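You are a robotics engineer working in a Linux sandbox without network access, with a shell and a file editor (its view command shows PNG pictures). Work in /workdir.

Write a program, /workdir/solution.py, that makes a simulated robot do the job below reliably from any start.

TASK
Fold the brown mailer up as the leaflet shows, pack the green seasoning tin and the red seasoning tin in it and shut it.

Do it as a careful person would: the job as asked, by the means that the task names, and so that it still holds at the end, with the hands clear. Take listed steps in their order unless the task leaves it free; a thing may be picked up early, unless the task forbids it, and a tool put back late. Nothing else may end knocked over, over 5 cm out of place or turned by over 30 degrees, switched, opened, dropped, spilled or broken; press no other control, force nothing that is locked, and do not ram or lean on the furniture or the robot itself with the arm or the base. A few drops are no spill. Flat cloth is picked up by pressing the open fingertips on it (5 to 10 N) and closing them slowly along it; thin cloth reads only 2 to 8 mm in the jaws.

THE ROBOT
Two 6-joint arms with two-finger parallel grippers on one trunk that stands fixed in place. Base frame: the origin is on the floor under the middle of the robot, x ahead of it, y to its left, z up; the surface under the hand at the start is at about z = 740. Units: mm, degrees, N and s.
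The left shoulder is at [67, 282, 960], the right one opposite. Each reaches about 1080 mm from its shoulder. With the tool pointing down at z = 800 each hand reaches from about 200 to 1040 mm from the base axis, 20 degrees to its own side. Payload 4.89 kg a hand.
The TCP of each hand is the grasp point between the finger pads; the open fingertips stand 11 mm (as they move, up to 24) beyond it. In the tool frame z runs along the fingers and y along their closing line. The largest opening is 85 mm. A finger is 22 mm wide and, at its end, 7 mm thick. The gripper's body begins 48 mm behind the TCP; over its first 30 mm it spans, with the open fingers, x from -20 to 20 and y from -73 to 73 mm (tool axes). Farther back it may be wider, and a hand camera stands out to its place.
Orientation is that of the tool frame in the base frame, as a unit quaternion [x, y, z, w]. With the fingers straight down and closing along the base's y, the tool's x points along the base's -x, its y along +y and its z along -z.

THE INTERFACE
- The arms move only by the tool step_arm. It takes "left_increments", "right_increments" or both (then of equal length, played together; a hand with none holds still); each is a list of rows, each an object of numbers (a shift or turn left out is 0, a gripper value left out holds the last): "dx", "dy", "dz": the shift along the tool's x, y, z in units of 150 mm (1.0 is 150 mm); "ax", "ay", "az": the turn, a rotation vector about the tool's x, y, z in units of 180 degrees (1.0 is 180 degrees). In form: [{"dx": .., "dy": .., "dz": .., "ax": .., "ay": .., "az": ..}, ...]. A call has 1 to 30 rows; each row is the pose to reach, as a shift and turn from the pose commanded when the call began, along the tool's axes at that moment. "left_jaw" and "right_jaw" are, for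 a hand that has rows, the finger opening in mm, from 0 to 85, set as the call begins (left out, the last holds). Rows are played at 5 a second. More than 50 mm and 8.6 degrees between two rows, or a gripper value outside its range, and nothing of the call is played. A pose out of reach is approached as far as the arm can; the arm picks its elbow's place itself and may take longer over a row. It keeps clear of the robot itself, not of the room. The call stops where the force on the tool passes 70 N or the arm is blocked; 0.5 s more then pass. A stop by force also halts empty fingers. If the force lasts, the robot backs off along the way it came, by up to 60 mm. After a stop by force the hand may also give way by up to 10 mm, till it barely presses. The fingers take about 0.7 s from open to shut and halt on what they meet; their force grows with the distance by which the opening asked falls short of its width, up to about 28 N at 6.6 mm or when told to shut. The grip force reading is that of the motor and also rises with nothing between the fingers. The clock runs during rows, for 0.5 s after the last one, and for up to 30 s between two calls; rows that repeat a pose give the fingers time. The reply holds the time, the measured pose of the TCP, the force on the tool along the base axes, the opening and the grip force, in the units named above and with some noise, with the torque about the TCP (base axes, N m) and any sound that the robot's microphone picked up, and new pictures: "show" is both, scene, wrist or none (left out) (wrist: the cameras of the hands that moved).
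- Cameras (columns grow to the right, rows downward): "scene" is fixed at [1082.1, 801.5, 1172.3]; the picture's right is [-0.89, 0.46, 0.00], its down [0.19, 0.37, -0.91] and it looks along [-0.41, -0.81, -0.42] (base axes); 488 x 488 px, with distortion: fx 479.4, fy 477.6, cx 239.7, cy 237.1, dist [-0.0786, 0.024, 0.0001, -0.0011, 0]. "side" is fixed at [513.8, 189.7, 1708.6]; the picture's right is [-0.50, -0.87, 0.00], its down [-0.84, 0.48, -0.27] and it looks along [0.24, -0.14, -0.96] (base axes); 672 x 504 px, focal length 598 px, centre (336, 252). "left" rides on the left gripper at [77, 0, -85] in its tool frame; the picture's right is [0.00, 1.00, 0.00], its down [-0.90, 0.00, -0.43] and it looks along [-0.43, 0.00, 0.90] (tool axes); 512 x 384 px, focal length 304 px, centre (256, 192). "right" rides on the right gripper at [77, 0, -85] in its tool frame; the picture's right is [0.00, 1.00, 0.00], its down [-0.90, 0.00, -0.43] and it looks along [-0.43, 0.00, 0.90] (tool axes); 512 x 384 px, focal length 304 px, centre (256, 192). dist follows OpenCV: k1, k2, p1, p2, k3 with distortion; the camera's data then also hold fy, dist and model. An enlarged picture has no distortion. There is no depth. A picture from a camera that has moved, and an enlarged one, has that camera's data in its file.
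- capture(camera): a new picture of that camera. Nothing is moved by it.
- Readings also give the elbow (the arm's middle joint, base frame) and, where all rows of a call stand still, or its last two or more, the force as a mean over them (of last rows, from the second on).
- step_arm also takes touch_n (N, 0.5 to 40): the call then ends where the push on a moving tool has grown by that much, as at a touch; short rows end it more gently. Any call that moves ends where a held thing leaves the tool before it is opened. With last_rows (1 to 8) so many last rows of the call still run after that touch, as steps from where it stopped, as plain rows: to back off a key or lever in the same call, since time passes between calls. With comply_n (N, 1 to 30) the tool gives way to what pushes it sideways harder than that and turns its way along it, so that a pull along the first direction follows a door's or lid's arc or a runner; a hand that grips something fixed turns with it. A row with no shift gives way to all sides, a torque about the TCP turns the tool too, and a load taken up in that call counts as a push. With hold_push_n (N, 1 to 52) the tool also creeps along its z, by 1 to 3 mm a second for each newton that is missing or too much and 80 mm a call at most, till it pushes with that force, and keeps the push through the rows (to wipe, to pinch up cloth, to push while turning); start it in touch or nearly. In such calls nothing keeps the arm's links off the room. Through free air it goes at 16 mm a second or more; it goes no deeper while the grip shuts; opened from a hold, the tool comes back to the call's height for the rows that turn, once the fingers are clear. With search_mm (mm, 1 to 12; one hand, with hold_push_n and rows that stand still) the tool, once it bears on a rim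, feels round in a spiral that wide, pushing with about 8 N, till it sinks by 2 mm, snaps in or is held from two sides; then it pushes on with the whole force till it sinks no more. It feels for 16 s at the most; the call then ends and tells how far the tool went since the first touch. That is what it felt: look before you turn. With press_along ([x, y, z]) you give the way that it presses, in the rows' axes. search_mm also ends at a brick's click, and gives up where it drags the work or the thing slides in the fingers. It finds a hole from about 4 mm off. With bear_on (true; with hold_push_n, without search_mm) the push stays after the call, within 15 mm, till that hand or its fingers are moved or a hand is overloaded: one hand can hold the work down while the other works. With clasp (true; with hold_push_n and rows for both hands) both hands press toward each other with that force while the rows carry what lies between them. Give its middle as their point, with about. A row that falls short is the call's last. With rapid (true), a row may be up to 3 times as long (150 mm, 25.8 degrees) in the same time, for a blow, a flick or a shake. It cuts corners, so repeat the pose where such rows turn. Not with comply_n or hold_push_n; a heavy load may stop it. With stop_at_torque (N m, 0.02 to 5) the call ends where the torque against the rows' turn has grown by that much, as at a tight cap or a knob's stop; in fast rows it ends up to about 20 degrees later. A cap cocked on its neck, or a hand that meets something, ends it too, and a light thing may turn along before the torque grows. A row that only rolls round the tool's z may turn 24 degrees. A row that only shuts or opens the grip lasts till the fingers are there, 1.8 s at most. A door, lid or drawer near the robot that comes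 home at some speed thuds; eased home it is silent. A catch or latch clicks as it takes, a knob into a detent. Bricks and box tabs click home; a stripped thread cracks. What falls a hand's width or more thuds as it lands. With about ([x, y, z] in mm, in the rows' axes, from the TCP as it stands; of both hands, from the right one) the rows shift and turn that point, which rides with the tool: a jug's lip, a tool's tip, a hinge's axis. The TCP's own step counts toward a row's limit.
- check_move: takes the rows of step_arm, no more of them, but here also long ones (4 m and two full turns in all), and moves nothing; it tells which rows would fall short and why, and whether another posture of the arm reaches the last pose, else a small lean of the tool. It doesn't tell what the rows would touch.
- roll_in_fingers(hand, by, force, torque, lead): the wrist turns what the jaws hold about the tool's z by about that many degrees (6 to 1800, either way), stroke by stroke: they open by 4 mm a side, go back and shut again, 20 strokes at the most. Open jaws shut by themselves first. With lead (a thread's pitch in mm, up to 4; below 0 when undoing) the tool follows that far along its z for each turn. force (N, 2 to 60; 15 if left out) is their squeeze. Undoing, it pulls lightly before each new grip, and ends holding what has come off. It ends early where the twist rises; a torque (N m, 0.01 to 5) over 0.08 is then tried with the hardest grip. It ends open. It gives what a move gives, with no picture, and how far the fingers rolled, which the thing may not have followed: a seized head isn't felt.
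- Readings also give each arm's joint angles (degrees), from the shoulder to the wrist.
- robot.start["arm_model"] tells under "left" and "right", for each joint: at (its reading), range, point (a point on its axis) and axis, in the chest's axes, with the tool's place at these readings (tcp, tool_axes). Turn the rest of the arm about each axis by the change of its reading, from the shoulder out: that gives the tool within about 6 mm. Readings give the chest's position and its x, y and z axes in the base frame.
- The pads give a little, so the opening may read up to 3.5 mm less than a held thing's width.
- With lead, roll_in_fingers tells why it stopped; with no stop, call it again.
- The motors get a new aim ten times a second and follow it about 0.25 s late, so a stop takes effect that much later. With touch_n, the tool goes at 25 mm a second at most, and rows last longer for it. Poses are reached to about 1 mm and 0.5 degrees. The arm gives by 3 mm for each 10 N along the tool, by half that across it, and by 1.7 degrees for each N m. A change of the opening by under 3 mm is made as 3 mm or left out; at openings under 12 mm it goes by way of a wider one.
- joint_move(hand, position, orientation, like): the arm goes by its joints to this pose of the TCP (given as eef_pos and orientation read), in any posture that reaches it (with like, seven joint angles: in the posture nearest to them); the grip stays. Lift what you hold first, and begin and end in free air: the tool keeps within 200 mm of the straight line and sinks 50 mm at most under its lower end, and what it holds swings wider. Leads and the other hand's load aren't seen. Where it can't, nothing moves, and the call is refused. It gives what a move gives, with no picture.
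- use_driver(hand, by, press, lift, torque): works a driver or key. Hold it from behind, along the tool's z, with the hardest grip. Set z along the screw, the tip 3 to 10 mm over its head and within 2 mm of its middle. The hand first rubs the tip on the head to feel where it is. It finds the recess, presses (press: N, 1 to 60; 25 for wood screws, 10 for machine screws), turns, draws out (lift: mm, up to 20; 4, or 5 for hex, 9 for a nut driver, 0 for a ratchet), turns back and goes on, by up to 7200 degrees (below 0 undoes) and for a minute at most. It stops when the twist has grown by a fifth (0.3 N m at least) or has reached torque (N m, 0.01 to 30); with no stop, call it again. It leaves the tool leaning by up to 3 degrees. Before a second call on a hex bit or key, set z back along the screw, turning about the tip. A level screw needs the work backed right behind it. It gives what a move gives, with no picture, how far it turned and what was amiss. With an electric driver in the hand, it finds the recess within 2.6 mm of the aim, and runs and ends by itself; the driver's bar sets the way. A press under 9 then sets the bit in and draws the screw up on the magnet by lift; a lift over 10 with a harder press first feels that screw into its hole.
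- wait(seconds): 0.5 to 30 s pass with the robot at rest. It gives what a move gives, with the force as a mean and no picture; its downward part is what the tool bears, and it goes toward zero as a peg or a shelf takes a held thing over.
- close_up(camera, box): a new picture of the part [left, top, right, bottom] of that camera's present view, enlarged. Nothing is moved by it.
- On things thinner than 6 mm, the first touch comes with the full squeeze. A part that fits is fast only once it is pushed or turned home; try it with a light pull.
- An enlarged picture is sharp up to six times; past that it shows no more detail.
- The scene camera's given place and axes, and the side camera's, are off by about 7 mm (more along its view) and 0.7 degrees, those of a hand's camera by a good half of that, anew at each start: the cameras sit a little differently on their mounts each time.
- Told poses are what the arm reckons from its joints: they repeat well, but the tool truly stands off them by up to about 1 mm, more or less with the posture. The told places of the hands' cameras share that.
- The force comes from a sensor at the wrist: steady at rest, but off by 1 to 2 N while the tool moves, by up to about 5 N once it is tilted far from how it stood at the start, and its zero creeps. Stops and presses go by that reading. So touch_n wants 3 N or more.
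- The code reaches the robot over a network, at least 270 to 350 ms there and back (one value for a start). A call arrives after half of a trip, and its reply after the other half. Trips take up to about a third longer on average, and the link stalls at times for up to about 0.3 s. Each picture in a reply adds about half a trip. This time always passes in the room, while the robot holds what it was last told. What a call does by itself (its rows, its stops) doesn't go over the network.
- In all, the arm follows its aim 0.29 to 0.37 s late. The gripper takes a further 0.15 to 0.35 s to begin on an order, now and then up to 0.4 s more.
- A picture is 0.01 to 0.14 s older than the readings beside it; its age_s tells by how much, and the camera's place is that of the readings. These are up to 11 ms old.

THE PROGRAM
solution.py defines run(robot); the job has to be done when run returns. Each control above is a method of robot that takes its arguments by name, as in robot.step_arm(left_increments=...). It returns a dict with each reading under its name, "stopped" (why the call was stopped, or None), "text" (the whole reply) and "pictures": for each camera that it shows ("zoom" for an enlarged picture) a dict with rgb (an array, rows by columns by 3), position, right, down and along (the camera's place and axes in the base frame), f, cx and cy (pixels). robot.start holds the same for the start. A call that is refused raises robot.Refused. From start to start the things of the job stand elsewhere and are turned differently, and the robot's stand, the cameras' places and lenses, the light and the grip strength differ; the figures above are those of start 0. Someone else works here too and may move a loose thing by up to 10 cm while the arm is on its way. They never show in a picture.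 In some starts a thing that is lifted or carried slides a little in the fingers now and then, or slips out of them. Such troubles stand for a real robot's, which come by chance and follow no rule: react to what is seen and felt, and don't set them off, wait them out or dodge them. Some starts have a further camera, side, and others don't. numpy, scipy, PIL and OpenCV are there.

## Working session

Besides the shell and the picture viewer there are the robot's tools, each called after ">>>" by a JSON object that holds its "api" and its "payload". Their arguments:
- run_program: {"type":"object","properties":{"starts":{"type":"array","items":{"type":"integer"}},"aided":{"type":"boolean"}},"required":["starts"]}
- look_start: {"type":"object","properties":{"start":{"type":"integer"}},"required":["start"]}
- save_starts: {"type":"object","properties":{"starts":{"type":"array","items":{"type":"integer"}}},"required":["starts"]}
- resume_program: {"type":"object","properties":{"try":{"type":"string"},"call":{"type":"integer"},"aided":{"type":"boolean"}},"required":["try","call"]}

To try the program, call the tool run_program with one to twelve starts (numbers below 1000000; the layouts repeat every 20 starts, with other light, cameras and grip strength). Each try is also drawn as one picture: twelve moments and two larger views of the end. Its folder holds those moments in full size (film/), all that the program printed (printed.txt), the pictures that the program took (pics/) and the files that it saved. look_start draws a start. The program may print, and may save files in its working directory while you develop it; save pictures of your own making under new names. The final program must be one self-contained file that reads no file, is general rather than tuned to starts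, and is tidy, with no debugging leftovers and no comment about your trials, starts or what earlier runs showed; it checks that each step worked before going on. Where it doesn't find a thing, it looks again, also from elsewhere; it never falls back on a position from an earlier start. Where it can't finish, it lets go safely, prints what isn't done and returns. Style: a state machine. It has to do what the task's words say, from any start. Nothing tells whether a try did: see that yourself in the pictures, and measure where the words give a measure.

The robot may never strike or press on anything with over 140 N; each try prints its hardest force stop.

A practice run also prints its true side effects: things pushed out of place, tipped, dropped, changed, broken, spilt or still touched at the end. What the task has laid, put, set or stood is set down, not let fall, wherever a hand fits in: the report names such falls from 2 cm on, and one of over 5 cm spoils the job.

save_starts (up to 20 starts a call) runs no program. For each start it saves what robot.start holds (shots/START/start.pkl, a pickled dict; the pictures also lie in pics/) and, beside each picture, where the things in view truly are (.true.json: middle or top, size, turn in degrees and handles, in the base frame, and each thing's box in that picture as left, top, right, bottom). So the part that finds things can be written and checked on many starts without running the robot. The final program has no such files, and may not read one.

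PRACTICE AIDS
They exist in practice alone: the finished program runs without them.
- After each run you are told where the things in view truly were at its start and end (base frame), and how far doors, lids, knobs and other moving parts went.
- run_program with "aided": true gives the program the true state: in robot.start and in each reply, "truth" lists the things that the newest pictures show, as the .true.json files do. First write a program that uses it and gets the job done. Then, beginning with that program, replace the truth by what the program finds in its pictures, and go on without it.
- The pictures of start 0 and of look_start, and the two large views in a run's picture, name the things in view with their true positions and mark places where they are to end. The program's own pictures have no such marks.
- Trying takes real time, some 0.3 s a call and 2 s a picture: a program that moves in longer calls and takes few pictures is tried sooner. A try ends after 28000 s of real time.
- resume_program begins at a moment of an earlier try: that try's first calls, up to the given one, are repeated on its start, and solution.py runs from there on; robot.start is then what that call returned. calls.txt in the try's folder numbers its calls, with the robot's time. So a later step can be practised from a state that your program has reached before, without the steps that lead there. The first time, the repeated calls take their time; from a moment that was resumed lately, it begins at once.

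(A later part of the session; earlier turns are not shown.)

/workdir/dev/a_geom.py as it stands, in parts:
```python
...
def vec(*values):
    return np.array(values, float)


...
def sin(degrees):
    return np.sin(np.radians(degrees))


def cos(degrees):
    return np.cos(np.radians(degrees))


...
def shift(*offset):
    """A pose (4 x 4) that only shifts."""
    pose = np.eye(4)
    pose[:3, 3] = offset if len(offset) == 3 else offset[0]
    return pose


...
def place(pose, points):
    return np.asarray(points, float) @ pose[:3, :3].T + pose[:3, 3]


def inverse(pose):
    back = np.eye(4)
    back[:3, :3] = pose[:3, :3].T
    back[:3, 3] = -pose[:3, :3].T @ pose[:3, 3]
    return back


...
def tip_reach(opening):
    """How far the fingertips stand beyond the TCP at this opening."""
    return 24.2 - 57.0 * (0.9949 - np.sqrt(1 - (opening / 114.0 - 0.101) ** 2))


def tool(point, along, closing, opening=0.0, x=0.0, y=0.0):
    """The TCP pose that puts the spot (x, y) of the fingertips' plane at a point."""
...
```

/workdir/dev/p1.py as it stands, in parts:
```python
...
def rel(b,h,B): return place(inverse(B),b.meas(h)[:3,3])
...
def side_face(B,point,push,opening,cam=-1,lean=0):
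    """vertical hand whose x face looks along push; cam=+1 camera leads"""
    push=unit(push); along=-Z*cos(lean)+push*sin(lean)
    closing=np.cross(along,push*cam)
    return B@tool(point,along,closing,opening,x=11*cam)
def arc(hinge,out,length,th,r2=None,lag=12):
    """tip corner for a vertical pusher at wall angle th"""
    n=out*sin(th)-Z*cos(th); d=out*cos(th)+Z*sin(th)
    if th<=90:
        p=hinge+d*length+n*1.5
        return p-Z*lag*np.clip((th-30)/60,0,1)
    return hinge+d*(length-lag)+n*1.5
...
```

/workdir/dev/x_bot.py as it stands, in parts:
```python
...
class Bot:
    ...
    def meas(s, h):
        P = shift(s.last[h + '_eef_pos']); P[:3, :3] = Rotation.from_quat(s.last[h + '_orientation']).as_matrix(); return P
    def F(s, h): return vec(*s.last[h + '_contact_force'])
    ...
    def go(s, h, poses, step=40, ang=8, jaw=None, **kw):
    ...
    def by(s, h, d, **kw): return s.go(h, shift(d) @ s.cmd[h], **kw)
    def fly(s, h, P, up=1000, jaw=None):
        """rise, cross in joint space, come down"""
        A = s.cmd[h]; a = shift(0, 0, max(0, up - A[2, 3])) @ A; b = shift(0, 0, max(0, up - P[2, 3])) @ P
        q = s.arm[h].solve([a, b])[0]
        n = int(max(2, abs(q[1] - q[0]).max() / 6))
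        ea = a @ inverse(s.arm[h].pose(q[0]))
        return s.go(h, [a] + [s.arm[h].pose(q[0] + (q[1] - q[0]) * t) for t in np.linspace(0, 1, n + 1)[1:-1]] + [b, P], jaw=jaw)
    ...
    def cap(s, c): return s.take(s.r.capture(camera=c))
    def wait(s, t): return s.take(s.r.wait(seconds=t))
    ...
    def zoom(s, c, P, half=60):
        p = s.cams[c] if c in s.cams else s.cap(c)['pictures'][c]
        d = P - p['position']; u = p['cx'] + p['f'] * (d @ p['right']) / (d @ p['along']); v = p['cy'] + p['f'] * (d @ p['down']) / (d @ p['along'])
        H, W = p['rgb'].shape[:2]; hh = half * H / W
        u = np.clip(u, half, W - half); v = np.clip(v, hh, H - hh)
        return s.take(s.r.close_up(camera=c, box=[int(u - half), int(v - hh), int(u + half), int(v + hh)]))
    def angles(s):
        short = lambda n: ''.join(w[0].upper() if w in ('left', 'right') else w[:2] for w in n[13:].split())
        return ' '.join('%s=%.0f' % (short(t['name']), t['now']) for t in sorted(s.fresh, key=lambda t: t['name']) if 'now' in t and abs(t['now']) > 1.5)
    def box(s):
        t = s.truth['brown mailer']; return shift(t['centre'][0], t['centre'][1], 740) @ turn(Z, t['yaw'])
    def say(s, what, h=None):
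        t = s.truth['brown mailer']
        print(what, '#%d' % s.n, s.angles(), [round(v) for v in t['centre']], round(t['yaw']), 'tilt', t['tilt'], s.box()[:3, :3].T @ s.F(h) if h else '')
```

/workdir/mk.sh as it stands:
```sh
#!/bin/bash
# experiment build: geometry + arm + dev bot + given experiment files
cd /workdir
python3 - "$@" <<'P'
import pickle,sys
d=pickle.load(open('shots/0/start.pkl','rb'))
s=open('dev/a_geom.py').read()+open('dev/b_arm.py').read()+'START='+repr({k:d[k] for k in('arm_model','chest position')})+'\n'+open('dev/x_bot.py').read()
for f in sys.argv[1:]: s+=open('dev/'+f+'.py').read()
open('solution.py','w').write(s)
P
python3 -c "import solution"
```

>>> {"api": "resume_program", "payload": {"try": "015_start11", "call": 24, "aided": true}}

```text
start 11: the program ran to its end; ended at 107 s after 20 calls; force stops 0; side effects: tin board was pushed out of place; gift box right inner is still touched; picture: runs/017_start11/film.png
truly, at the start (base frame, mm): brown mailer middle [760.0, 51.0, 741.0], turned -156.0 degrees; seasoning tin middle [537.0, -138.0, 756.0], turned -166.0 degrees; brown mailer inside top [762.0, 47.0, 743.0], turned -156.0 degrees; seasoning tin middle [562.0, -235.0, 756.0], turned -166.0 degrees; brown mailer front wall middle [726.0, 129.0, 741.0], turned to 0.0 degrees (shut 90.0, open 0.0); prep board middle [550.0, -187.0, 743.0], turned -166.0 degrees; brown mailer left front ear middle [831.0, 173.0, 741.0], turned to -0.0 degrees (shut 90.0, open 0.0); brown mailer right front ear middle [622.0, 83.0, 741.0], turned to -0.0 degrees (shut 90.0, open 0.0); brown mailer left outer wall middle [875.0, 101.0, 741.0], turned to -0.0 degrees (shut 90.0, open 0.0); brown mailer right lid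 wing middle [731.0, -147.0, 741.0], turned to 0.0 degrees (shut 90.0, open 0.0); brown mailer right outer wall middle [645.0, 1.0, 741.0], turned to -0.0 degrees (shut 90.0, open 0.0); brown mailer left wall top middle [907.0, 115.0, 741.0], turned to 0.0 degrees (shut 90.0, open 0.0); brown mailer right wall top middle [613.0, -13.0, 741.0], turned to 0.0 degrees (shut 90.0, open 0.0); brown mailer right back ear middle [689.0, -72.0, 741.0], turned to 0.0 degrees (shut 90.0, open 0.0); brown mailer left inner wall middle [938.0, 128.0, 741.0], turned to 0.0 degrees (shut 90.0, open 0.0); brown mailer right inner wall middle [582.0, -27.0, 741.0], turned to 0.0 degrees (shut 90.0, open 0.0)
truly, at the end (base frame, mm): brown mailer middle [636.0, -60.0, 742.0], turned -146.0 degrees; seasoning tin middle [693.0, -543.0, 756.0], turned -165.0 degrees; brown mailer inside top [639.0, -64.0, 743.0], turned -146.0 degrees; seasoning tin middle [718.0, -640.0, 756.0], turned -165.0 degrees; brown mailer right inner wall middle [475.0, -169.0, 741.0], turned to 0.2 degrees (shut 90.0, open 0.0); brown mailer right wall top middle [504.0, -150.0, 742.0], turned to -0.0 degrees (shut 90.0, open 0.0); brown mailer right outer wall middle [533.0, -130.0, 742.0], turned to -0.3 degrees (shut 90.0, open 0.0); brown mailer front wall middle [589.0, 10.0, 742.0], turned to 1.3 degrees (shut 90.0, open 0.0); brown mailer right front ear middle [495.0, -54.0, 742.0], turned to 0.1 degrees (shut 90.0, open 0.0); brown mailer right back ear middle [589.0, -194.0, 742.0], turned to 0.1 degrees (shut 90.0, open 0.0); brown mailer left front ear middle [684.0, 73.0, 742.0], turned to 0.1 degrees (shut 90.0, open 0.0); brown mailer right lid wing middle [644.0, -260.0, 742.0], turned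 to 0.0 degrees (shut 90.0, open 0.0); brown mailer back wall middle [684.0, -131.0, 742.0], turned to -0.0 degrees (shut 90.0, open 0.0); brown mailer left outer wall middle [740.0, 10.0, 742.0], turned to 0.1 degrees (shut 90.0, open 0.0); brown mailer left wall top middle [769.0, 29.0, 742.0], turned to -0.0 degrees (shut 90.0, open 0.0); brown mailer lid middle [731.0, -201.0, 742.0], turned to 0.0 degrees (shut 90.0, open 0.0)
truly, parts that move: brown mailer front wall turns from 90 (shut) to 0 (open) degrees: 0 at the start, 0 to 1.3 on the way, 1.3 at the end; brown mailer left front ear turns from 90 (shut) to 0 (open) degrees: -0 at the start, -0 to 0.1 on the way, 0.1 at the end; brown mailer right front ear turns from 90 (shut) to 0 (open) degrees: -0 at the start, -0 to 0.1 on the way, 0.1 at the end; brown mailer left outer wall turns from 90 (shut) to 0 (open) degrees: -0 at the start, -0 to 0.1 on the way, 0.1 at the end; brown mailer right lid wing turns from 90 (shut) to 0 (open) degrees: 0 at the start, 0 to 0 on the way, 0 at the end; brown mailer right outer wall turns from 90 (shut) to 0 (open) degrees: -0 at the start, -0.3 to -0 on the way, -0.3 at the end; brown mailer left wall top turns from 90 (shut) to 0 (open) degrees: 0 at the start, 0 to 0 on the way, -0 at the end; brown mailer right wall top turns from 90 (shut) to 0 (open) degrees: 0 at the start, -0.1 to 0 on the way, -0 at the end
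start [  46.1 -136.3   22.8] FL [ 0.5 -0.9  0.3] FR [2.  1.  2.9] TR [-2. 10. 22.] [-125.2   -0.5] 
near [  45.5 -130.1   22.9] FL [-0.1 -2.4  2.9] FR [2.1 1.3 2.7] TR [-3. 13. 24.] [-125.2   -0.5] 
y [  45.6 -130.    22.9] FL [-0.4 -1.7  3. ] FR [2.  1.3 2.7] TR [-1. 13. 21.] [-125.2   -0.5] 
y [  45.8 -128.8   22.7] FL [ 0.1 -0.8  0.3] FR [1.7 1.2 3.1] TR [-4.  7. 25.] [-125.2   -0.5] 
y [  45.8 -128.8   22.7] FL [ 0.2 -1.1  0.3] FR [2.  1.1 2.9] TR [-3. 11. 23.] [-125.2   -0.5] 
y [  45.6 -128.1   22.7] FL [-0.  -2.2  0.6] FR [1.8 1.6 2.7] TR [-2. 13. 19.] [-125.4    0.9] 
y [  45.6 -128.1   22.7] FL [-0.1 -2.   0.4] FR [1.5 1.7 2.9] TR [-5.  9. 21.] [-125.4    0.9] 
y [  44.9 -127.4   22.7] FL [-0.3 -2.3  0.2] FR [1.7 2.2 2.6] TR [-3. 17. 18.] [-124.8    1.7] 
y [  45.3 -126.5   22.9] FL [-1.1 -2.8  0.3] FR [1.8 2.3 2.8] TR [-1. 12. 19.] [-124.5    3.9] 
y [  45.4 -126.4   22.9] FL [-1.5 -3.1  0.3] FR [1.2 2.5 2.7] TR [-3. 10. 20.] [-124.5    3.9] 
y [  45.5 -125.9   22.8] FL [-1.  -4.   2.1] FR [2.  2.5 2.7] TR [-2. 15. 20.] [-124.7    5.3] 
y [  45.5 -125.9   22.8] FL [-1.3 -3.8  2.3] FR [2.  2.6 2.7] TR [-2. 14. 21.] [-124.7    5.3] 
y [  45.9 -124.7   23.1] FL [-1.5 -2.2  0.5] FR [2.2 2.5 2.9] TR [-3. 13. 20.] [-123.7    8.3] 
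y [  45.9 -124.7   23.1] FL [-1.1 -2.   0.3] FR [2.  2.6 3.1] TR [-2.  9. 22.] [-123.7    8.3] 
wait [  45.2 -124.1   22.9] FL [-0.4 -1.8  0.1] FR [2.3 2.4 3.2] TR [-1. 13. 18.] [-124.     9.7] 
z [  45.5 -124.2   24.6] FL [-0.1 -0.7 -0.4] FR [1.7 2.1 2.6] TR [ 1. 17. 16.] [-124.     9.7] 
z [  45.2 -123.3   28.7] FL [-0.2 -0.3  0.4] FR [1.2 2.3 3.4] TR [-0.  6. 16.] [-124.2   11.1] 
z [  46.  -121.9   31.5] FL [-0.4 -0.4  0.2] FR [1.7 2.1 2.8] TR [ 2. 17. 15.] [-124.2   11.1] 
z [  45.5 -121.1   34.5] FL [ 0.3 -0.5  0.1] FR [1.4 2.2 3. ] TR [-0. 11. 16.] [-124.2   11.1] 
z [  46.1 -119.9   37.4] FL [ 0.2 -0.3 -0.4] FR [1.3 2.3 2.9] TR [-1. 13. 16.] [-124.2   11.1]
```

```bash
cd /workdir
cat >> dev/p1.py <<'E'
def bear(b,h,force,n=8,d=-Z):
    a=b.cmd[h][:3,:3].T@d
    b.go(h,[b.cmd[h]]*n,hold_push_n=force,bear_on=True,press_along=[float(v) for v in a])
E
cat > dev/e11.py <<'E'
def run(robot):
    b=Bot(robot); b.cap('side'); B=b.box(); M=B[:3,:3]
    def st(w):
        t=b.truth['brown mailer left outer wall']['centre']
        print(w,rel(b,L,B),'FL',M.T@b.F(L),'FR',M.T@b.F(R),'TR',np.round(100*M.T@b.last['right_ft_torque']),place(inverse(B),t)[:2],b.angles())
    st('start'); bear(b,R,30); st('bear')
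    b.go(L,[shift(M@vec(0,6,-0.3))@b.cmd[L]]*4); st('near')
    for k in range(4):
        b.go(L,[shift(M@vec(0,1,0))@b.cmd[L]]*4); st('y')
    b.wait(5); st('wait')
    H=vec(45,-54,1.5); off=b.cmd[L][:3,3]-side_face(B,arc(H,-Y,63,0),Y,40)[:3,3]; print(M.T@off)
    def at(th,pre=0): return shift(off+M@Y*pre)@side_face(B,arc(H,-Y,63,th),Y,40)
    for seg in ([2,4,7,10],[15,20,25,30],[40,50,60],[70,80,90],[100,110,120],[130,140,148],):
        b.go(L,[at(t) for t in seg]+[at(seg[-1])]*5); st('th %d'%seg[-1])
    b.zoom('scene',B[:3,3],70)
    b.go(L,[at(t) for t in range(140,55,-8)]); st('back')
    b.by(L,Z*80); st('free'); b.zoom('scene',B[:3,3],70)
E
./mk.sh p1 e11
```

```text
(no output)
```

>>> {"api": "resume_program", "payload": {"try": "015_start11", "call": 24, "aided": true}}

```text
start 11: the program ran to its end; ended at 109 s after 19 calls; force stops 0; side effects: tin board was pushed out of place; gift box right inner is still touched; picture: runs/018_start11/film.png
truly, at the start (base frame, mm): brown mailer middle [760.0, 51.0, 741.0], turned -156.0 degrees; seasoning tin middle [537.0, -138.0, 756.0], turned -166.0 degrees; brown mailer inside top [762.0, 47.0, 743.0], turned -156.0 degrees; seasoning tin middle [562.0, -235.0, 756.0], turned -166.0 degrees; brown mailer front wall middle [726.0, 129.0, 741.0], turned to 0.0 degrees (shut 90.0, open 0.0); prep board middle [550.0, -187.0, 743.0], turned -166.0 degrees; brown mailer left front ear middle [831.0, 173.0, 741.0], turned to -0.0 degrees (shut 90.0, open 0.0); brown mailer right front ear middle [622.0, 83.0, 741.0], turned to -0.0 degrees (shut 90.0, open 0.0); brown mailer left outer wall middle [875.0, 101.0, 741.0], turned to -0.0 degrees (shut 90.0, open 0.0); brown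 mailer right lid wing middle [731.0, -147.0, 741.0], turned to 0.0 degrees (shut 90.0, open 0.0); brown mailer right outer wall middle [645.0, 1.0, 741.0], turned to -0.0 degrees (shut 90.0, open 0.0); brown mailer left wall top middle [907.0, 115.0, 741.0], turned to 0.0 degrees (shut 90.0, open 0.0); brown mailer right wall top middle [613.0, -13.0, 741.0], turned to 0.0 degrees (shut 90.0, open 0.0); brown mailer right back ear middle [689.0, -72.0, 741.0], turned to 0.0 degrees (shut 90.0, open 0.0); brown mailer left inner wall middle [938.0, 128.0, 741.0], turned to 0.0 degrees (shut 90.0, open 0.0); brown mailer right inner wall middle [582.0, -27.0, 741.0], turned to 0.0 degrees (shut 90.0, open 0.0)
truly, at the end (base frame, mm): brown mailer middle [635.0, -58.0, 742.0], turned -145.0 degrees; seasoning tin middle [693.0, -543.0, 756.0], turned -165.0 degrees; brown mailer inside top [638.0, -61.0, 743.0], turned -145.0 degrees; seasoning tin middle [718.0, -640.0, 756.0], turned -165.0 degrees; brown mailer right inner wall middle [476.0, -168.0, 741.0], turned to 0.4 degrees (shut 90.0, open 0.0); brown mailer right wall top middle [504.0, -149.0, 741.0], turned to -0.4 degrees (shut 90.0, open 0.0); brown mailer right outer wall middle [532.0, -129.0, 742.0], turned to 0.0 degrees (shut 90.0, open 0.0); brown mailer right back ear middle [589.0, -192.0, 742.0], turned to 0.1 degrees (shut 90.0, open 0.0); brown mailer right front ear middle [494.0, -53.0, 746.0], turned to 0.1 degrees (shut 90.0, open 0.0); brown mailer front wall middle [587.0, 12.0, 746.0], turned to 8.9 degrees (shut 90.0, open 0.0); brown mailer right lid wing middle [645.0, -257.0, 742.0], turned to 0.2 degrees (shut 90.0, open 0.0); brown mailer back wall middle [684.0, -128.0, 742.0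], turned to -0.0 degrees (shut 90.0, open 0.0); brown mailer left front ear middle [682.0, 76.0, 746.0], turned to 0.1 degrees (shut 90.0, open 0.0); brown mailer left outer wall middle [738.0, 13.0, 742.0], turned to 0.1 degrees (shut 90.0, open 0.0); brown mailer lid middle [732.0, -197.0, 742.0], turned to 0.0 degrees (shut 90.0, open 0.0); brown mailer left wall top middle [767.0, 33.0, 742.0], turned to -0.0 degrees (shut 90.0, open 0.0)
truly, parts that move: brown mailer front wall turns from 90 (shut) to 0 (open) degrees: 0 at the start, 0 to 16.2 on the way, 8.9 at the end; brown mailer left front ear turns from 90 (shut) to 0 (open) degrees: -0 at the start, -0 to 0.1 on the way, 0.1 at the end; brown mailer right front ear turns from 90 (shut) to 0 (open) degrees: -0 at the start, -0 to 0.1 on the way, 0.1 at the end; brown mailer left outer wall turns from 90 (shut) to 0 (open) degrees: -0 at the start, -0 to 0.1 on the way, 0.1 at the end; brown mailer right lid wing turns from 90 (shut) to 0 (open) degrees: 0 at the start, 0 to 0.2 on the way, 0.2 at the end; brown mailer right outer wall turns from 90 (shut) to 0 (open) degrees: -0 at the start, -5.8 to -0 on the way, 0 at the end; brown mailer left wall top turns from 90 (shut) to 0 (open) degrees: 0 at the start, 0 to 0 on the way, -0 at the end; brown mailer right wall top turns from 90 (shut) to 0 (open) degrees: 0 at the start, -0.4 to 3.8 on the way, -0.4 at the end
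start [  46.1 -136.3   22.8] FL [ 0.5 -0.9  0.3] FR [2.  1.  2.9] TR [-2. 10. 22.] [-125.2   -0.5] 
bear [  45.8 -135.8   23.1] FL [ 0.3 -1.   0.3] FR [-0.8  0.6 28.6] TR [-16.  31.  17.] [-125.2   -0.5] 
near [  45.7 -130.5   22.6] FL [ 0.1 -1.8  1. ] FR [-1.3  0.4 28.2] TR [-15.  31.  14.] [-125.2   -0.5] 
y [  45.4 -130.    22.9] FL [ 0.2 -1.   0.1] FR [-0.6  0.3 28.4] TR [-15.  33.  15.] [-125.2   -0.5] 
y [  45.7 -128.7   23. ] FL [ 0.6 -1.7  0. ] FR [-0.7  0.4 28.1] TR [-15.  37.  16.] [-125.2   -0.5] 
y [  45.6 -128.6   22.8] FL [-0.9 -4.2  0.3] FR [-0.9  0.5 28.6] TR [-14.  30.  13.] [-125.2   -0.5] 
y [  45.7 -128.2   22.9] FL [-0.7 -6.3  0.5] FR [-0.3  0.7 28. ] TR [-17.  37.  10.] [-124.6    0.3] 
wait [  45.6 -128.2   22.9] FL [-0.8 -6.   0.6] FR [-0.9  0.5 28.6] TR [-16.  26.   7.] [-124.6    0.3] 
[ 1.1  1.7 -0.2]
th 10 [  45.3 -127.1   32.2] FL [-0.1 -5.7 -1.2] FR [-1.2  0.5 30.5] TR [-21.  34.   3.] [-124.8    1.7] frwa=5 Rinwa=2 Rouwa=-3
th 30 [  45.2 -121.8   52.5] FL [  0.3 -10.3  -1.5] FR [-1.1  2.3 30.4] TR [-24.  36. -44.] [-122.9    7.7] frwa=16 Rinwa=5 Rouwa=-6 Rwato=4
th 60 [ 46.  -96.6  71.7] FL [ 0.3 -0.1  0.2] FR [-1.2  2.7 30.4] TR [-28.  40. -45.] [-125.1    8.1] frwa=9
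th 90 [ 46.1 -65.2  74.9] FL [-0.1 -0.9  0.2] FR [-1.3  3.  30.9] TR [-30.  30. -28.] [-125.1    8.1] frwa=9
th 120 [ 45.3 -39.4  69.2] FL [-0.1 -0.8  0.3] FR [-1.3  2.9 30.5] TR [-28.  34. -24.] [-125.1    8.1] frwa=9
th 148 [ 45.4 -21.2  53.2] FL [-0.1 -0.5  0.3] FR [-1.   2.9 30.7] TR [-29.  36. -22.] [-124.3    7.5] frwa=9
back [ 45.7 -95.8  71.8] FL [-0.2 -0.2  0.7] FR [-1.2  3.1 31. ] TR [-29.  32. -26.] [-124.3    7.5] frwa=9
free [ 46.3 -96.4 151.9] FL [ 0.3 -0.3 -0.5] FR [-1.2  3.2 30.8] TR [-31.  36. -21.] [-124.3    7.5] frwa=9
```

```bash
cd /workdir
for r in 007 008 009 010 011 012; do echo == $r; head -c 1300 runs/${r}_start11/printed.txt; echo; done
```

```text
== 007
[-4.6 -1.8 24.5]
[ 34.5 -94.1  21.7]
4 [ 34.3 -90.4  21.6] [-1.5 -1.3  2.7] {}
5 [ 34.5 -89.2  21.3] [ 0.4 -2.4  3.7] {}
6 [ 34.5 -88.3  21.3] [-0.3 -2.3  3.4] {}
7 [ 34.3 -87.9  21.3] [ 0.8 -2.3  3.8] {}
8 [ 34.  -87.2  21.3] [-0.7 -5.   3.9] {}
9 [ 33.7 -86.5  21.3] [-0.8 -5.2  3.7] {}
10 [ 33.8 -85.6  21.4] [-0.9 -5.8  3.9] {}
11 [ 34.3 -84.6  21.2] [-0.9 -6.3  3.7] {}
12 [ 34.1 -83.7  21.5] [-1.2 -6.3  4.1] {}
13 [ 34.4 -83.   21.3] [-1.1 -6.6  4.1] {}
up 1 [ 34.2 -82.4  21.4] [-0.4 -5.4  2.6] {}
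up 2 [ 34.3 -82.4  21.9] [-0.9 -4.1  0.2] {}
up 3 [ 34.5 -82.3  22.9] [-1.1 -4.  -0.1] {'front wall': 1.0}
up 4 [ 34.4 -82.3  24. ] [-0.3 -3.1 -0.2] {'front wall': 1.4}
up 6 [ 34.4 -82.1  26.5] [-1.3 -3.7 -0.8] {'front wall': 2.1, 'back wall': 0.8}
up 10 [ 34.4 -81.3  30.8] [-1.3 -4.2 -0.7] {'front wall': 3.0, 'back wall': 1.9}
up 15 [ 34.2 -80.6  36.3] [-0.2 -5.2 -0.5] {'front wall': 4.3, 'back wall': 3.2}
up 20 [ 33.9 -79.1  41.3] [-1.3 -7.  -0.1] {'front wall': 6.0, 'back wall': 4.3}
up 30 [ 33.8 -76.2  50.9] [-0.3 -9.6 -0.1] {'front wall': 9.8, 'back wall': 6.3}
up 40 [ 33.8 -69.8  60.6] [ -0.3 -10.9   0.7] {'front wall': 16.4, 'back wall': 7.3, 'R wall top': -0.5}
up 50 [ 33.8 -60.8  68.5] [-0.6 -7.8  0.7] {'front wall': 35.1, 'back wall': 3.9, 'R outer wall': 0.6, 'R wall top':
== 008
[ 34.9 -85.3  17.5]
[ 1.3 -0.5  5. ]
68 69.1 [0.1 0.5 4.7] [760.  51. 740.] 1.3
64 65.3 [ 0.9 -1.9  5.3] [759.  51. 740.] 3.2
up 3 [ 0.2 -1.2  3.3] {'front wall': 2.8} [759.  51. 740.]
up 6 [0.3 1.  1.3] {'front wall': 1.0} [759.  51. 740.]
up 10 [0.2 0.2 3.4] {'front wall': 1.0} [760.  51. 740.]
up 15 [-0.1  0.   2.8] {'front wall': 1.0} [760.  51. 740.]
up 20 [-1.   1.3  2.8] {'front wall': 1.0} [760.  51. 740.]
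up 30 [0.6 1.8 1.6] {'front wall': 1.0} [760.  51. 740.]
up 40 [1.4 3.  1.2] {'front wall': 1.0} [759.  51. 740.]
up 50 [1.2 4.3 2.1] {'front wall': 1.0} [759.  52. 740.]
!! 17 left 15.3 0.2 ['left hand out of reach, approached as far as the arm can: row 2 (row 2: joint 3 at its end (1 is at the shoulder); short by 16.0 mm and 0.0 degrees)']
{'front wall': 1.0}
!! 18 left 16.0 0.4 []
!! 19 left 15.5 0.2 []
!! 21 left 15.9 0.2 []
pinch {} 0.0
!! 23 left 16.0 0.1 []
!! 24 left 16.0 0.1 []
60 [-0.2 -1.5  0. ] {} {} {} [761.  49. 740.]
!! 26 left 16.0 0.1 []
!! 27 left 15.6 0.2 []
!! 28 left 15.6 0.2 []
75 [-0.1 -1.4  0.4] {} {} {} [761.  49. 740.]
!! 30 left 15.6 0.2 []
!! 31 left 15.7 0.2 []
!! 32 left 15.8 0.2 []
90 [-0.2 -0.4  0.5] {} {} {} [761.  49. 740.]
!! 34 left 15.8 0.2 []
!! 35 left 15.9 0.3 []
!! 36 left 15.8 0.3 []
105 [-0.2  0.5  0.3] {} {} {} [761.  49. 740.
== 009
!! 5 left 2.6 0.2 []
pinch {'front wall': 17.9, 'back wall': 0.5} 5.3
Traceback (most recent call last):
  File "solution.py", line 86, in run
    b.zoom('scene',W(0,-70,30),50)
    ~~~~~~^^^^^^^^^^^^^^^^^^^^^^^^
  File "solution.py", line 60, in zoom
    p=s.r.start['pictures'][c] if c not in getattr(s,'cams',{}) else s.cams[c]
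      ~~~~~~~~~~~~~~~~~~~~~^^^
KeyError: 'scene'

== 010
pinch {'front wall': 31.8, 'back wall': 0.7} 3.6
45 [ 0.4 -2.6  2. ] {'front wall': 40.0, 'back wall': 0.6} {'front wall': 18.0} {'front wall': 18.0} [774.  33. 740.]
60 [-0.  -2.2  3.2] {'front wall': 52.5, 'L back ear': 0.7} {'front wall': 24.3} {'front wall': 24.3} [779.  26. 740.]
75 [-0.3 -1.2  0.4] {'front wall': 23.5, 'L back ear': 0.7} {'front wall': 23.5, 'L back ear': 0.7} {'front wall': 23.5, 'L back ear': 0.7} [780.  24. 740.]
90 [ 0.5 -0.4  0.3] {'front wall': 23.5, 'L back ear': 0.7} {'front wall': 23.5, 'L back ear': 0.7} {'front wall': 23.5, 'L back ear': 0.7} [780.  24. 740.]
105 [0.5 1.  0.2] {'front wall': 23.5, 'L back ear': 0.7} {'front wall': 23.5, 'L back ear': 0.7} {'front wall': 23.5, 'L back ear': 0.7} [780.  24. 740.]
120 [ 0.8  1.4 -0.4] {'front wall': 23.5, 'L back ear': 0.7} {'front wall': 23.5, 'L back ear': 0.7} {'front wall': 23.5, 'L back ear': 0.7} [780.  24. 740.]
!! 35 left 2.6 1.6 []
135 [ 1.1  2.7 -0.5] {'front wall': 23.5, 'L back ear': 0.7} {'front wall': 23.5, 'L back ear': 0.7} {'front wall': 23.5, 'L back ear': 0.7} [780.  24. 740.]
!! 37 left 2.6 1.6 []
!! 38 left 19.1 16.1 ['left hand out of reach, approached as far as the arm can: row 3 (row 3: joint 3 at its end (1 is at the shoulder); short by 6.0 mm and 4.0 degrees)']
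150 [ 0.6  2
== 011
60 36.2 [-0.7 -1.7  2.3] {'front wall': 56.5, 'back wall': 2.0, 'L back ear': 0.7} {'front wall': 27.1, 'L back ear': 0.7} [782.  21. 740.] 0
75 36.5 [-0.2 -1.5  1.7] {'front wall': 70.9, 'back wall': 2.7, 'L back ear': 0.7} {'front wall': 33.8, 'L back ear': 0.7} [785.  16. 740.] 0
90 37.3 [ 0.1 -0.9  1.7] {'front wall': 87.7, 'back wall': 0.9, 'L back ear': 0.7} {'front wall': 44.4, 'L back ear': 0.7} [788.   3. 740.] 0
105 44.2 [-0.5  0.3  2.1] {'front wall': 103.4, 'L back ear': 0.7} {'front wall': 51.8, 'L back ear': 0.7} [794. -12. 740.] 0
120 51.6 [0.2 3.  3.6] {'front wall': 118.8, 'L back ear': 0.7} {'front wall': 59.9, 'L back ear': 0.7} [801. -25. 740.] 0
!! 33 left 22.0 18.6 ['left hand out of reach, approached as far as the arm can: row 12 (row 12: joint 3 at its end (1 is at the shoulder); short by 3.0 mm and 2.0 degrees)']
135 59.9 [-0.3  2.5  2.1] {'front wall': 115.5, 'L back ear': 0.7} {'front wall': 62.4, 'L back ear': 0.7} [808. -43. 740.] 0
!! 38 left 32.9 27.2 ['left hand out of reach, approached as far as the arm can: row 11 (row 11: joint 3 at its end (1 is at the shoulder); short by 7.0 mm and 5.0 degrees)']
150 62.0 [0.2 1.9 2.2] {'front wall': 112.0, 'L back ear': 0.7} {'front wall': 62.6, 'L back ear': 0.7} [813. -53. 740.] 0

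== 012
[754.  76. 740.] {'front wall': 87.8, 'back wall': 1.0, 'L back ear': 0.7}
{'front wall': 133.8, 'L back ear': 0.6}
{'front wall': 134.2, 'L back ear': 0.6}
{'front wall': 136.1, 'R front ear': -1.4, 'L front ear': -1.4, 'L back ear': 0.6}
150 0.5 141.7 [-5.   4.3  6.7] 83.6 83.6
150 0.5 141.1 [-3.4  4.9  6.2] 83.7 83.7
!! 29 left 2.5 0.4 []
150 30 140.6 [-3.5  4.2  6.4] 83.7 83.7
165 0.5 151.5 [-4.1  2.3 13.3] 87.8 87.8
180 0.5 161.0 [-8.5  4.9 21.8] 93.1 93.1
!! 41 left 2.6 0.4 []
180 0.5 161.0 [-7.7  5.7 21.1] 95.1 95.1
180 30 161.1 [-7.5  6.5 21.6] 96.6 96.6
```

```bash
cd /workdir
cat > dev/e12.py <<'E'
def run(robot):
    b=Bot(robot); b.cap('side')
    def pull(goal,force,step,mode):
        B=b.box(); b.fly(L,B@tool((0,20,18),-Z,-X,80),jaw=80,up=820); b.by(L,-Z*30,step=3,touch_n=4)
        b.go(L,[b.cmd[L]]*4,hold_push_n=force)
        A=b.cmd[L]; b.go(L,shift(goal)@A,step=step,hold_push_n=force); d=b.meas(L)[:3,3]-A[:3,3]
        print(force,step,'hand',d,'blank',b.box()[:3,3]-B[:3,3],'F',b.F(L)); b.by(L,Z*40)
    d=vec(-50,-50,0)
    pull(d,5,10,0); pull(-d,20,10,0); pull(d,10,3,0); pull(-d,10,30,0); pull(d,30,10,0)
    B=b.box(); M=B[:3,:3]
    b.fly(L,side_face(B,(0,-130,120),Y,50),up=850,jaw=50)
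    P=B@tool((65,25,20),(-sin(45),0,-cos(45)),(cos(45),0,-sin(45)),0,y=6.5); print(P[:3,0]@M)
    b.fly(R,P,jaw=0); b.by(R,-Z*30,step=3,touch_n=4); bear(b,R,30); b.say('held',R); print(rel(b,R,B))
    B=b.box()
    b.fly(L,side_face(B,(-20,-125,12),Y,40),up=800,jaw=40)
    b.by(L,-Z*25,step=2,touch_n=3.5); b.wait(0.5); z=rel(b,L,B)[2]-tip_reach(40); print('z',z)
    H=vec(-20,-54,1.5)
    def at(th,pre=2): return shift(M@vec(0,pre,z))@side_face(B,arc(H,-Y,63,th),Y,40)
    b.go(L,[at(0,-2)]+[at(0)]*4); b.say('pre',L)
    for seg in ([2,4,7,10],[15,20,25,30],[40,50,60],[70,80,90],[100,110,120],[130,140,148],):
        b.go(L,[at(t) for t in seg]+[at(seg[-1])]*5); b.say('th %d'%seg[-1],L)
    b.zoom('scene',B[:3,3],70)
    b.go(L,[at(t) for t in range(140,55,-8)]); b.say('back',L)
    b.by(L,Z*80); b.say('free',L); b.zoom('scene',B[:3,3],70)
E
./mk.sh p1 e12
```

```text
(no output)
```

>>> {"api": "resume_program", "payload": {"try": "015_start11", "call": 14, "aided": true}}

```text
start 11: the program ran to its end; ended at 150 s after 50 calls; force stops 0; side effects: tin board was pushed out of place; gift box is still touched; picture: runs/019_start11/film.png
truly, at the start (base frame, mm): brown mailer middle [760.0, 51.0, 741.0], turned -156.0 degrees; seasoning tin middle [537.0, -138.0, 756.0], turned -166.0 degrees; brown mailer inside top [762.0, 47.0, 743.0], turned -156.0 degrees; seasoning tin middle [562.0, -235.0, 756.0], turned -166.0 degrees; brown mailer front wall middle [726.0, 129.0, 741.0], turned to 0.0 degrees (shut 90.0, open 0.0); prep board middle [550.0, -187.0, 743.0], turned -166.0 degrees; brown mailer left front ear middle [831.0, 173.0, 741.0], turned to -0.0 degrees (shut 90.0, open 0.0); brown mailer right front ear middle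 [622.0, 83.0, 741.0], turned to -0.0 degrees (shut 90.0, open 0.0); brown mailer left outer wall middle [875.0, 101.0, 741.0], turned to -0.0 degrees (shut 90.0, open 0.0); brown mailer right lid wing middle [731.0, -147.0, 741.0], turned to 0.0 degrees (shut 90.0, open 0.0); brown mailer right outer wall middle [645.0, 1.0, 741.0], turned to -0.0 degrees (shut 90.0, open 0.0); brown mailer left wall top middle [907.0, 115.0, 741.0], turned to 0.0 degrees (shut 90.0, open 0.0); brown mailer right wall top middle [613.0, -13.0, 741.0], turned to 0.0 degrees (shut 90.0, open 0.0); brown mailer right back ear middle [689.0, -72.0, 741.0], turned to 0.0 degrees (shut 90.0, open 0.0); brown mailer left inner wall middle [938.0, 128.0, 741.0], turned to 0.0 degrees (shut 90.0, open 0.0); brown mailer right inner wall middle [582.0, -27.0, 741.0], turned to 0.0 degrees (shut 90.0, open 0.0)
truly, at the end (base frame, mm): brown mailer middle [608.0, -91.0, 741.0], turned -144.0 degrees; seasoning tin middle [693.0, -543.0, 756.0], turned -165.0 degrees; brown mailer inside top [610.0, -94.0, 743.0], turned -144.0 degrees; seasoning tin middle [718.0, -640.0, 756.0], turned -165.0 degrees; brown mailer right outer wall middle [506.0, -164.0, 742.0], turned to 0.1 degrees (shut 90.0, open 0.0); brown mailer right back ear middle [565.0, -226.0, 742.0], turned to 0.1 degrees (shut 90.0, open 0.0); brown mailer right wall top middle [478.0, -184.0, 742.0], turned to 0.1 degrees (shut 90.0, open 0.0); brown mailer back wall middle [658.0, -160.0, 742.0], turned to 0.0 degrees (shut 90.0, open 0.0); brown mailer right front ear middle [466.0, -89.0, 742.0], turned to 0.2 degrees (shut 90.0, open 0.0); brown mailer right inner wall middle [450.0, -204.0, 742.0], turned to 0.0 degrees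 (shut 90.0, open 0.0); brown mailer front wall middle [558.0, -22.0, 742.0], turned to 0.2 degrees (shut 90.0, open 0.0); brown mailer right lid wing middle [622.0, -290.0, 742.0], turned to 0.1 degrees (shut 90.0, open 0.0); brown mailer lid middle [707.0, -228.0, 742.0], turned to -0.0 degrees (shut 90.0, open 0.0); brown mailer left front ear middle [651.0, 44.0, 742.0], turned to 0.1 degrees (shut 90.0, open 0.0); brown mailer left back ear middle [749.0, -92.0, 742.0], turned to 0.1 degrees (shut 90.0, open 0.0); brown mailer left outer wall middle [709.0, -18.0, 742.0], turned to 0.1 degrees (shut 90.0, open 0.0)
truly, parts that move: brown mailer front wall turns from 90 (shut) to 0 (open) degrees: 0 at the start, 0 to 0.2 on the way, 0.2 at the end; brown mailer left front ear turns from 90 (shut) to 0 (open) degrees: -0 at the start, -0 to 0.1 on the way, 0.1 at the end; brown mailer right front ear turns from 90 (shut) to 0 (open) degrees: -0 at the start, -0 to 0.2 on the way, 0.2 at the end; brown mailer left outer wall turns from 90 (shut) to 0 (open) degrees: -0 at the start, -0 to 0.2 on the way, 0.1 at the end; brown mailer right lid wing turns from 90 (shut) to 0 (open) degrees: 0 at the start, 0 to 0.1 on the way, 0.1 at the end; brown mailer right outer wall turns from 90 (shut) to 0 (open) degrees: -0 at the start, -0 to 0.2 on the way, 0.1 at the end; brown mailer left wall top turns from 90 (shut) to 0 (open) degrees: 0 at the start, 0 to 0 on the way, 0 at the end; brown mailer right wall top turns from 90 (shut) to 0 (open) degrees: 0 at the start, 0 to 0.1 on the way, 0.1 at the end
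5 10 hand [-49.8 -49.2  -0.5] blank [-25. -26.   0.] F [1.4 2.7 5.8]
20 10 hand [48.1 46.2 -0.6] blank [37. 36.  0.] F [-6.5 -6.  19.9]
!! 11 left ['stopped in row 1 (left hand): the held thing left the tool; the commanded pose is now the measured one']
10 3 hand [-48.2 -49.6  -0.5] blank [-39. -43.   0.] F [1.8 4.1 9.2]
!! 17 left ['stopped in row 1 (left hand): the held thing left the tool; the commanded pose is now the measured one']
10 30 hand [48.9 48.7 -0.3] blank [35. 35.  0.] F [-3.5 -1.7 15.2]
!! 23 left ['stopped in row 1 (left hand): the held thing left the tool; the commanded pose is now the measured one']
30 10 hand [-43.8 -47.9  -0.4] blank [-31. -38.   0.] F [ 7.9  9.1 28.9]
!! 29 left ['stopped in row 1 (left hand): the held thing left the tool; the commanded pose is now the measured one']
[0. 1. 0.]
held #35  [607, -91, 741] -144 tilt 0 [ 1.5  0.3 30.2]
[77.4 25.5 22.6]
z 0.41748039781622737
pre #39  [608, -91, 741] -144 tilt 0 [-0.5 -6.6  2.8]
th 10 #40  [608, -91, 741] -144 tilt 0 [ 0.4 -0.4 -0.2]
th 30 #41  [608, -91, 741] -144 tilt 0 [ 0.3 -0.6  0.3]
th 60 #42  [608, -91, 741] -144 tilt 0 [-0.1 -0.4  0.1]
th 90 #43  [608, -91, 741] -144 tilt 0 [-0.2 -0.4 -0.1]
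th 120 #44  [608, -91, 741] -144 tilt 0 [-0.4 -0.6  0.1]
th 148 #45  [608, -91, 741] -144 tilt 0 [ 0.1 -0.5  0.3]
back #48  [608, -91, 741] -144 tilt 0 [-0.2  0.1  0.1]
free #49  [608, -91, 741] -144 tilt 0 [ 0.3 -0.3  0.3]
```

```bash
cd /workdir
sed -n 30,40p runs/019_start11/calls.txt; cat >> dev/p1.py <<'E'
def push(b,h,poses,force,d,**kw):
    a=b.cmd[h][:3,:3].T@d
    return b.go(h,poses,hold_push_n=force,press_along=[float(v) for v in a],**kw)
E
cat > dev/e13.py <<'E'
def run(robot):
    b=Bot(robot); b.cap('side'); B=b.box(); M=B[:3,:3]; D=M@Y
    def st(w): print(w,rel(b,L,B)+(0,11,-tip_reach(40)),M.T@b.F(L),b.angles(),end=' | ')
    st('start'); print()
    for z,f in ((0,10),(0.5,10),(1,10),(1.5,10),(0,5),(0,16),(-0.5,10),(0.7,5)):
        b.go(L,[side_face(B,(-20,-123,z+1),Y,40)]+[side_face(B,(-20,-123,z),Y,40)]*3); st('z%.1f f%d'%(z,f))
        push(b,L,[b.cmd[L]]*6,f,D); st('in')
        A=b.cmd[L]; push(b,L,[shift(0,0,k)@A for k in (1,2,3,4,5,6,6,6)],f,D); st('up')
        A=b.cmd[L]; push(b,L,[shift(0,0,-k)@A for k in (2,4,6,6,6)],f,D) if 'frwa' in b.angles() else 0
        b.by(L,-D*6+Z*2); print(b.angles())
E
./mk.sh p1 e13
```

```text
30 76.6 s step_arm
31 77.8 s step_arm
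32 79.0 s step_arm
33 81.0 s step_arm
34 83.3 s step_arm
35 85.1 s step_arm
36 86.7 s step_arm
37 87.9 s step_arm
38 89.1 s step_arm
39 91.0 s step_arm
40 93.5 s step_arm
```

>>> {"api": "resume_program", "payload": {"try": "019_start11", "call": 53, "aided": true}}

```text
start 11: the program ran to its end; ended at 204 s after 40 calls; force stops 0; side effects: tin board was pushed out of place; gift box is still touched; picture: runs/020_start11/film.png
truly, at the start (base frame, mm): brown mailer middle [760.0, 51.0, 741.0], turned -156.0 degrees; seasoning tin middle [537.0, -138.0, 756.0], turned -166.0 degrees; brown mailer inside top [762.0, 47.0, 743.0], turned -156.0 degrees; seasoning tin middle [562.0, -235.0, 756.0], turned -166.0 degrees; brown mailer front wall middle [726.0, 129.0, 741.0], turned to 0.0 degrees (shut 90.0, open 0.0); prep board middle [550.0, -187.0, 743.0], turned -166.0 degrees; brown mailer left front ear middle [831.0, 173.0, 741.0], turned to -0.0 degrees (shut 90.0, open 0.0); brown mailer right front ear middle [622.0, 83.0, 741.0], turned to -0.0 degrees (shut 90.0, open 0.0); brown mailer left outer wall middle [875.0, 101.0, 741.0], turned to -0.0 degrees (shut 90.0, open 0.0); brown mailer right lid wing middle [731.0, -147.0, 741.0], turned to 0.0 degrees (shut 90.0, open 0.0); brown mailer right outer wall middle [645.0, 1.0, 741.0], turned to -0.0 degrees (shut 90.0, open 0.0); brown mailer left wall top middle [907.0, 115.0, 741.0], turned to 0.0 degrees (shut 90.0, open 0.0); brown mailer right wall top middle [613.0, -13.0, 741.0], turned to 0.0 degrees (shut 90.0, open 0.0); brown mailer right back ear middle [689.0, -72.0, 741.0], turned to 0.0 degrees (shut 90.0, open 0.0); brown mailer left inner wall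 middle [938.0, 128.0, 741.0], turned to 0.0 degrees (shut 90.0, open 0.0); brown mailer right inner wall middle [582.0, -27.0, 741.0], turned to 0.0 degrees (shut 90.0, open 0.0)
truly, at the end (base frame, mm): brown mailer middle [613.0, -96.0, 741.0], turned -148.0 degrees; seasoning tin middle [693.0, -543.0, 756.0], turned -165.0 degrees; brown mailer inside top [615.0, -100.0, 743.0], turned -148.0 degrees; seasoning tin middle [718.0, -640.0, 756.0], turned -165.0 degrees; brown mailer front wall middle [568.0, -24.0, 742.0], turned to 0.7 degrees (shut 90.0, open 0.0); brown mailer right outer wall middle [507.0, -162.0, 742.0], turned to 0.0 degrees (shut 90.0, open 0.0); brown mailer right back ear middle [561.0, -228.0, 742.0], turned to 0.1 degrees (shut 90.0, open 0.0); brown mailer right wall top middle [477.0, -181.0, 742.0], turned to 0.1 degrees (shut 90.0, open 0.0); brown mailer back wall middle [658.0, -169.0, 742.0], turned to 0.0 degrees (shut 90.0, open 0.0); brown mailer right front ear middle [472.0, -85.0, 742.0], turned to 0.2 degrees (shut 90.0, open 0.0); brown mailer left front ear middle [665.0, 35.0, 742.0], turned to 0.1 degrees (shut 90.0, open 0.0); brown mailer right inner wall middle [448.0, -199.0, 742.0], turned to 0.0 degrees (shut 90.0, open 0.0); brown mailer right lid wing middle [613.0, -296.0, 742.0], turned to 0.1 degrees (shut 90.0, open 0.0); brown mailer lid middle [702.0, -240.0, 742.0], turned to -0.0 degrees (shut 90.0, open 0.0); brown mailer left outer wall middle [719.0, -31.0, 742.0], turned to 0.0 degrees (shut 90.0, open 0.0); brown mailer left back ear middle [754.0, -108.0, 742.0], turned to 0.1 degrees (shut 90.0, open 0.0)
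truly, parts that move: brown mailer front wall turns from 90 (shut) to 0 (open) degrees: 0 at the start, 0 to 4.6 on the way, 0.7 at the end; brown mailer left front ear turns from 90 (shut) to 0 (open) degrees: -0 at the start, -0 to 0.1 on the way, 0.1 at the end; brown mailer right front ear turns from 90 (shut) to 0 (open) degrees: -0 at the start, -0 to 0.2 on the way, 0.2 at the end; brown mailer left outer wall turns from 90 (shut) to 0 (open) degrees: -0 at the start, -0 to 0.2 on the way, 0 at the end; brown mailer right lid wing turns from 90 (shut) to 0 (open) degrees: 0 at the start, 0 to 0.1 on the way, 0.1 at the end; brown mailer right outer wall turns from 90 (shut) to 0 (open) degrees: -0 at the start, -0 to 0.2 on the way, 0 at the end; brown mailer left wall top turns from 90 (shut) to 0 (open) degrees: 0 at the start, 0 to 0 on the way, 0 at the end; brown mailer right wall top turns from 90 (shut) to 0 (open) degrees: 0 at the start, 0 to 0.1 on the way, 0.1 at the end
start [ -19.3 -116.9    0.5] [-0.5 -6.6  2.8]  | 
z0.0 f10 [ -20.4 -121.9   -0.1] [0.2 0.1 0.3]  | in [ -21.  -115.8   -0.1] [-0.5 -8.7  3.7]  | up [ -21.7 -114.3    4.4] [-3.5 -7.9  0. ] frwa=4 | 
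z0.5 f10 [ -18.3 -120.3    0.3] [0.  0.2 0.7]  | in [ -18.5 -114.4    0.7] [-0.4 -9.6  3.3]  | up [ -18.7 -113.4    5.8] [ -3.1 -10.2   0. ] frwa=4 | 
z1.0 f10 [ -19.5 -121.     0.3] [-0.2 -0.1  0.6]  | in [ -19.8 -113.8    0.5] [-0.8 -9.2  2. ]  | up [ -19.3 -113.5    5.4] [-3.  -8.8 -0.5] frwa=4 | 
z1.5 f10 [ -19.9 -120.2    2. ] [0.  0.  0.6]  | in [ -20.1 -113.2    1.5] [-0.7 -9.9  1.6]  | up [ -20.5 -112.7    6.2] [-0.8 -9.3 -0.5] frwa=4 | 
z0.0 f5 [ -19.1 -120.     0.4] [-0.1  0.1  0.6]  | in [ -19.3 -113.4    0.6] [-0.3 -4.5  0.6]  | up [ -19.5 -112.9    5.7] [ 0.8 -3.8 -1.1] frwa=5 | 
z0.0 f16 [ -20.4 -121.7    0.3] [ 0.3 -0.3  0.4]  | in [ -20.8 -111.6    0.1] [ -2.4 -13.6   3.7]  | up [ -21.1 -109.3    4.8] [ -4.3 -14.7  -0.1] frwa=4 | 
z-0.5 f10 [ -19.  -117.9    0.2] [0.2 0.5 2.9]  | in [ -19.1 -110.6    0.1] [-1.8 -6.7  4.1]  | up [ -19.2 -110.     3.6] [-1.9 -8.4 -0.6] frwa=4 | 
z0.7 f5 [ -19.9 -120.5    0.2] [-0.2  0.   1.6]  | in [ -19.6 -116.4    0.2] [-1.   0.8  2.9]  | up [ -20.  -107.1    5.7] [-0.1 -0.8  0.2]  |
```

```bash
cd /workdir
cat >> dev/p1.py <<'E'
def touch(b,h,far=30,d=-Z,n=3.5):
    b.by(h,d*far,step=3,touch_n=n)
def hold_at(b,h,P,w,force=30,up=900):
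    b.fly(h,shift(0,0,15)@P,jaw=w,up=up); touch(b,h); bear(b,h,force); b.say('held',h)
def corner(hinge,out,length,th):
    return hinge+(out*cos(th)+Z*sin(th))*length+(out*sin(th)-Z*cos(th))*1.5
def raise_edge(b,h,B,hinge,out,length,w,first,force,cam=-1,up=900,top=55):
    """two strokes; leaves the finger pushing at angle top; returns tip lag under the edge"""
    D=-B[:3,:3]@out; at=lambda p: side_face(B,p,-out,w,cam)
    e=corner(hinge,out,length,0)
    b.fly(h,at(e+out*7+Z*12),up=up,jaw=w); touch(b,h,25)
    z=rel(b,h,B)[2]-tip_reach(w)+0.7; low=at(e+out*6+Z*z)
    for a0,a1 in ((0,first),(first*0.45,top)):
        b.go(h,[low]*2); push(b,h,[b.cmd[h]]*6,force,D); b.say('in',h)
        A=b.cmd[h]; n=int(max(5,(a1-a0)*length/57/(3 if a0==0 else 7))); 
        push(b,h,[shift(B[:3,:3]@(corner(hinge,out,length,t)-corner(hinge,out,length,a0)))@A for t in list(np.linspace(a0,a1,n+1)[1:])+[a1]],force,D); b.say('up',h)
        if a0==0: b.by(h,-D*8); b.say('off')
    return at
E
cat > dev/e14.py <<'E'
def run(robot):
    b=Bot(robot); b.cap('side'); b.by(L,Z*60); b.by(R,Z*60); B=b.box()
    b.fly(L,side_face(B,(0,-130,120),Y,34),up=850,jaw=34)
    hold_at(b,R,B@tool((152,0,3),(-sin(55),0,-cos(55)),Y,70,x=-11),70,up=850); B=b.box()
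    H=vec(52,-54,1.5); out=-Y
    at=raise_edge(b,L,B,H,out,63,34,9,9,up=800)
    b.go(L,[at(corner(H,out,63,t)-Z*l) for t,l in ((62,7),(70,9),(80,11),(90,12))]+[at(corner(H,out,51,t)) for t in range(100,149,8)]+[at(corner(H,out,51,148))]*2); b.say('over',L)
    b.go(L,[at(corner(H,out,51,t)) for t in range(140,89,-8)]+[at(corner(H,out,51,70)+out*10)]); b.by(L,Z*80); b.say('free')
    B=b.box(); H=vec(45,54,1.5); out=Y
    at=raise_edge(b,L,B,H,out,223,34,14,5.5,top=45)
    b.zoom('scene',B[:3,3]+Z*60,100)
    b.go(L,[at(corner(H,out,222,t)-Z*l) for t,l in ((55,22),(65,24),(75,25),(90,25))]+[at(corner(H,out,197,t)) for t in range(98,123,8)],step=20); b.say('122',L)
    b.go(L,[at(corner(H,out,r,t)) for r,t in ((160,122),(110,120),(70,117),(52,115))],step=15); b.say('slid',L)
    b.go(L,[at(corner(H,out,52,t)) for t in range(124,149,8)]+[at(corner(H,out,52,148))]*2); b.say('over',L)
    b.zoom('scene',B[:3,3]+Z*60,100)
    b.go(L,[at(corner(H,out,52,t)) for t in range(140,99,-8)]+[at(vec(45,54+d,54)) for d in (0,10,20,35,50,70,100)]); b.say('back'); b.by(L,Z*200); b.say('free')
    b.zoom('scene',B[:3,3]+Z*60,100)
E
./mk.sh p1 e14
```

```text
(no output)
```

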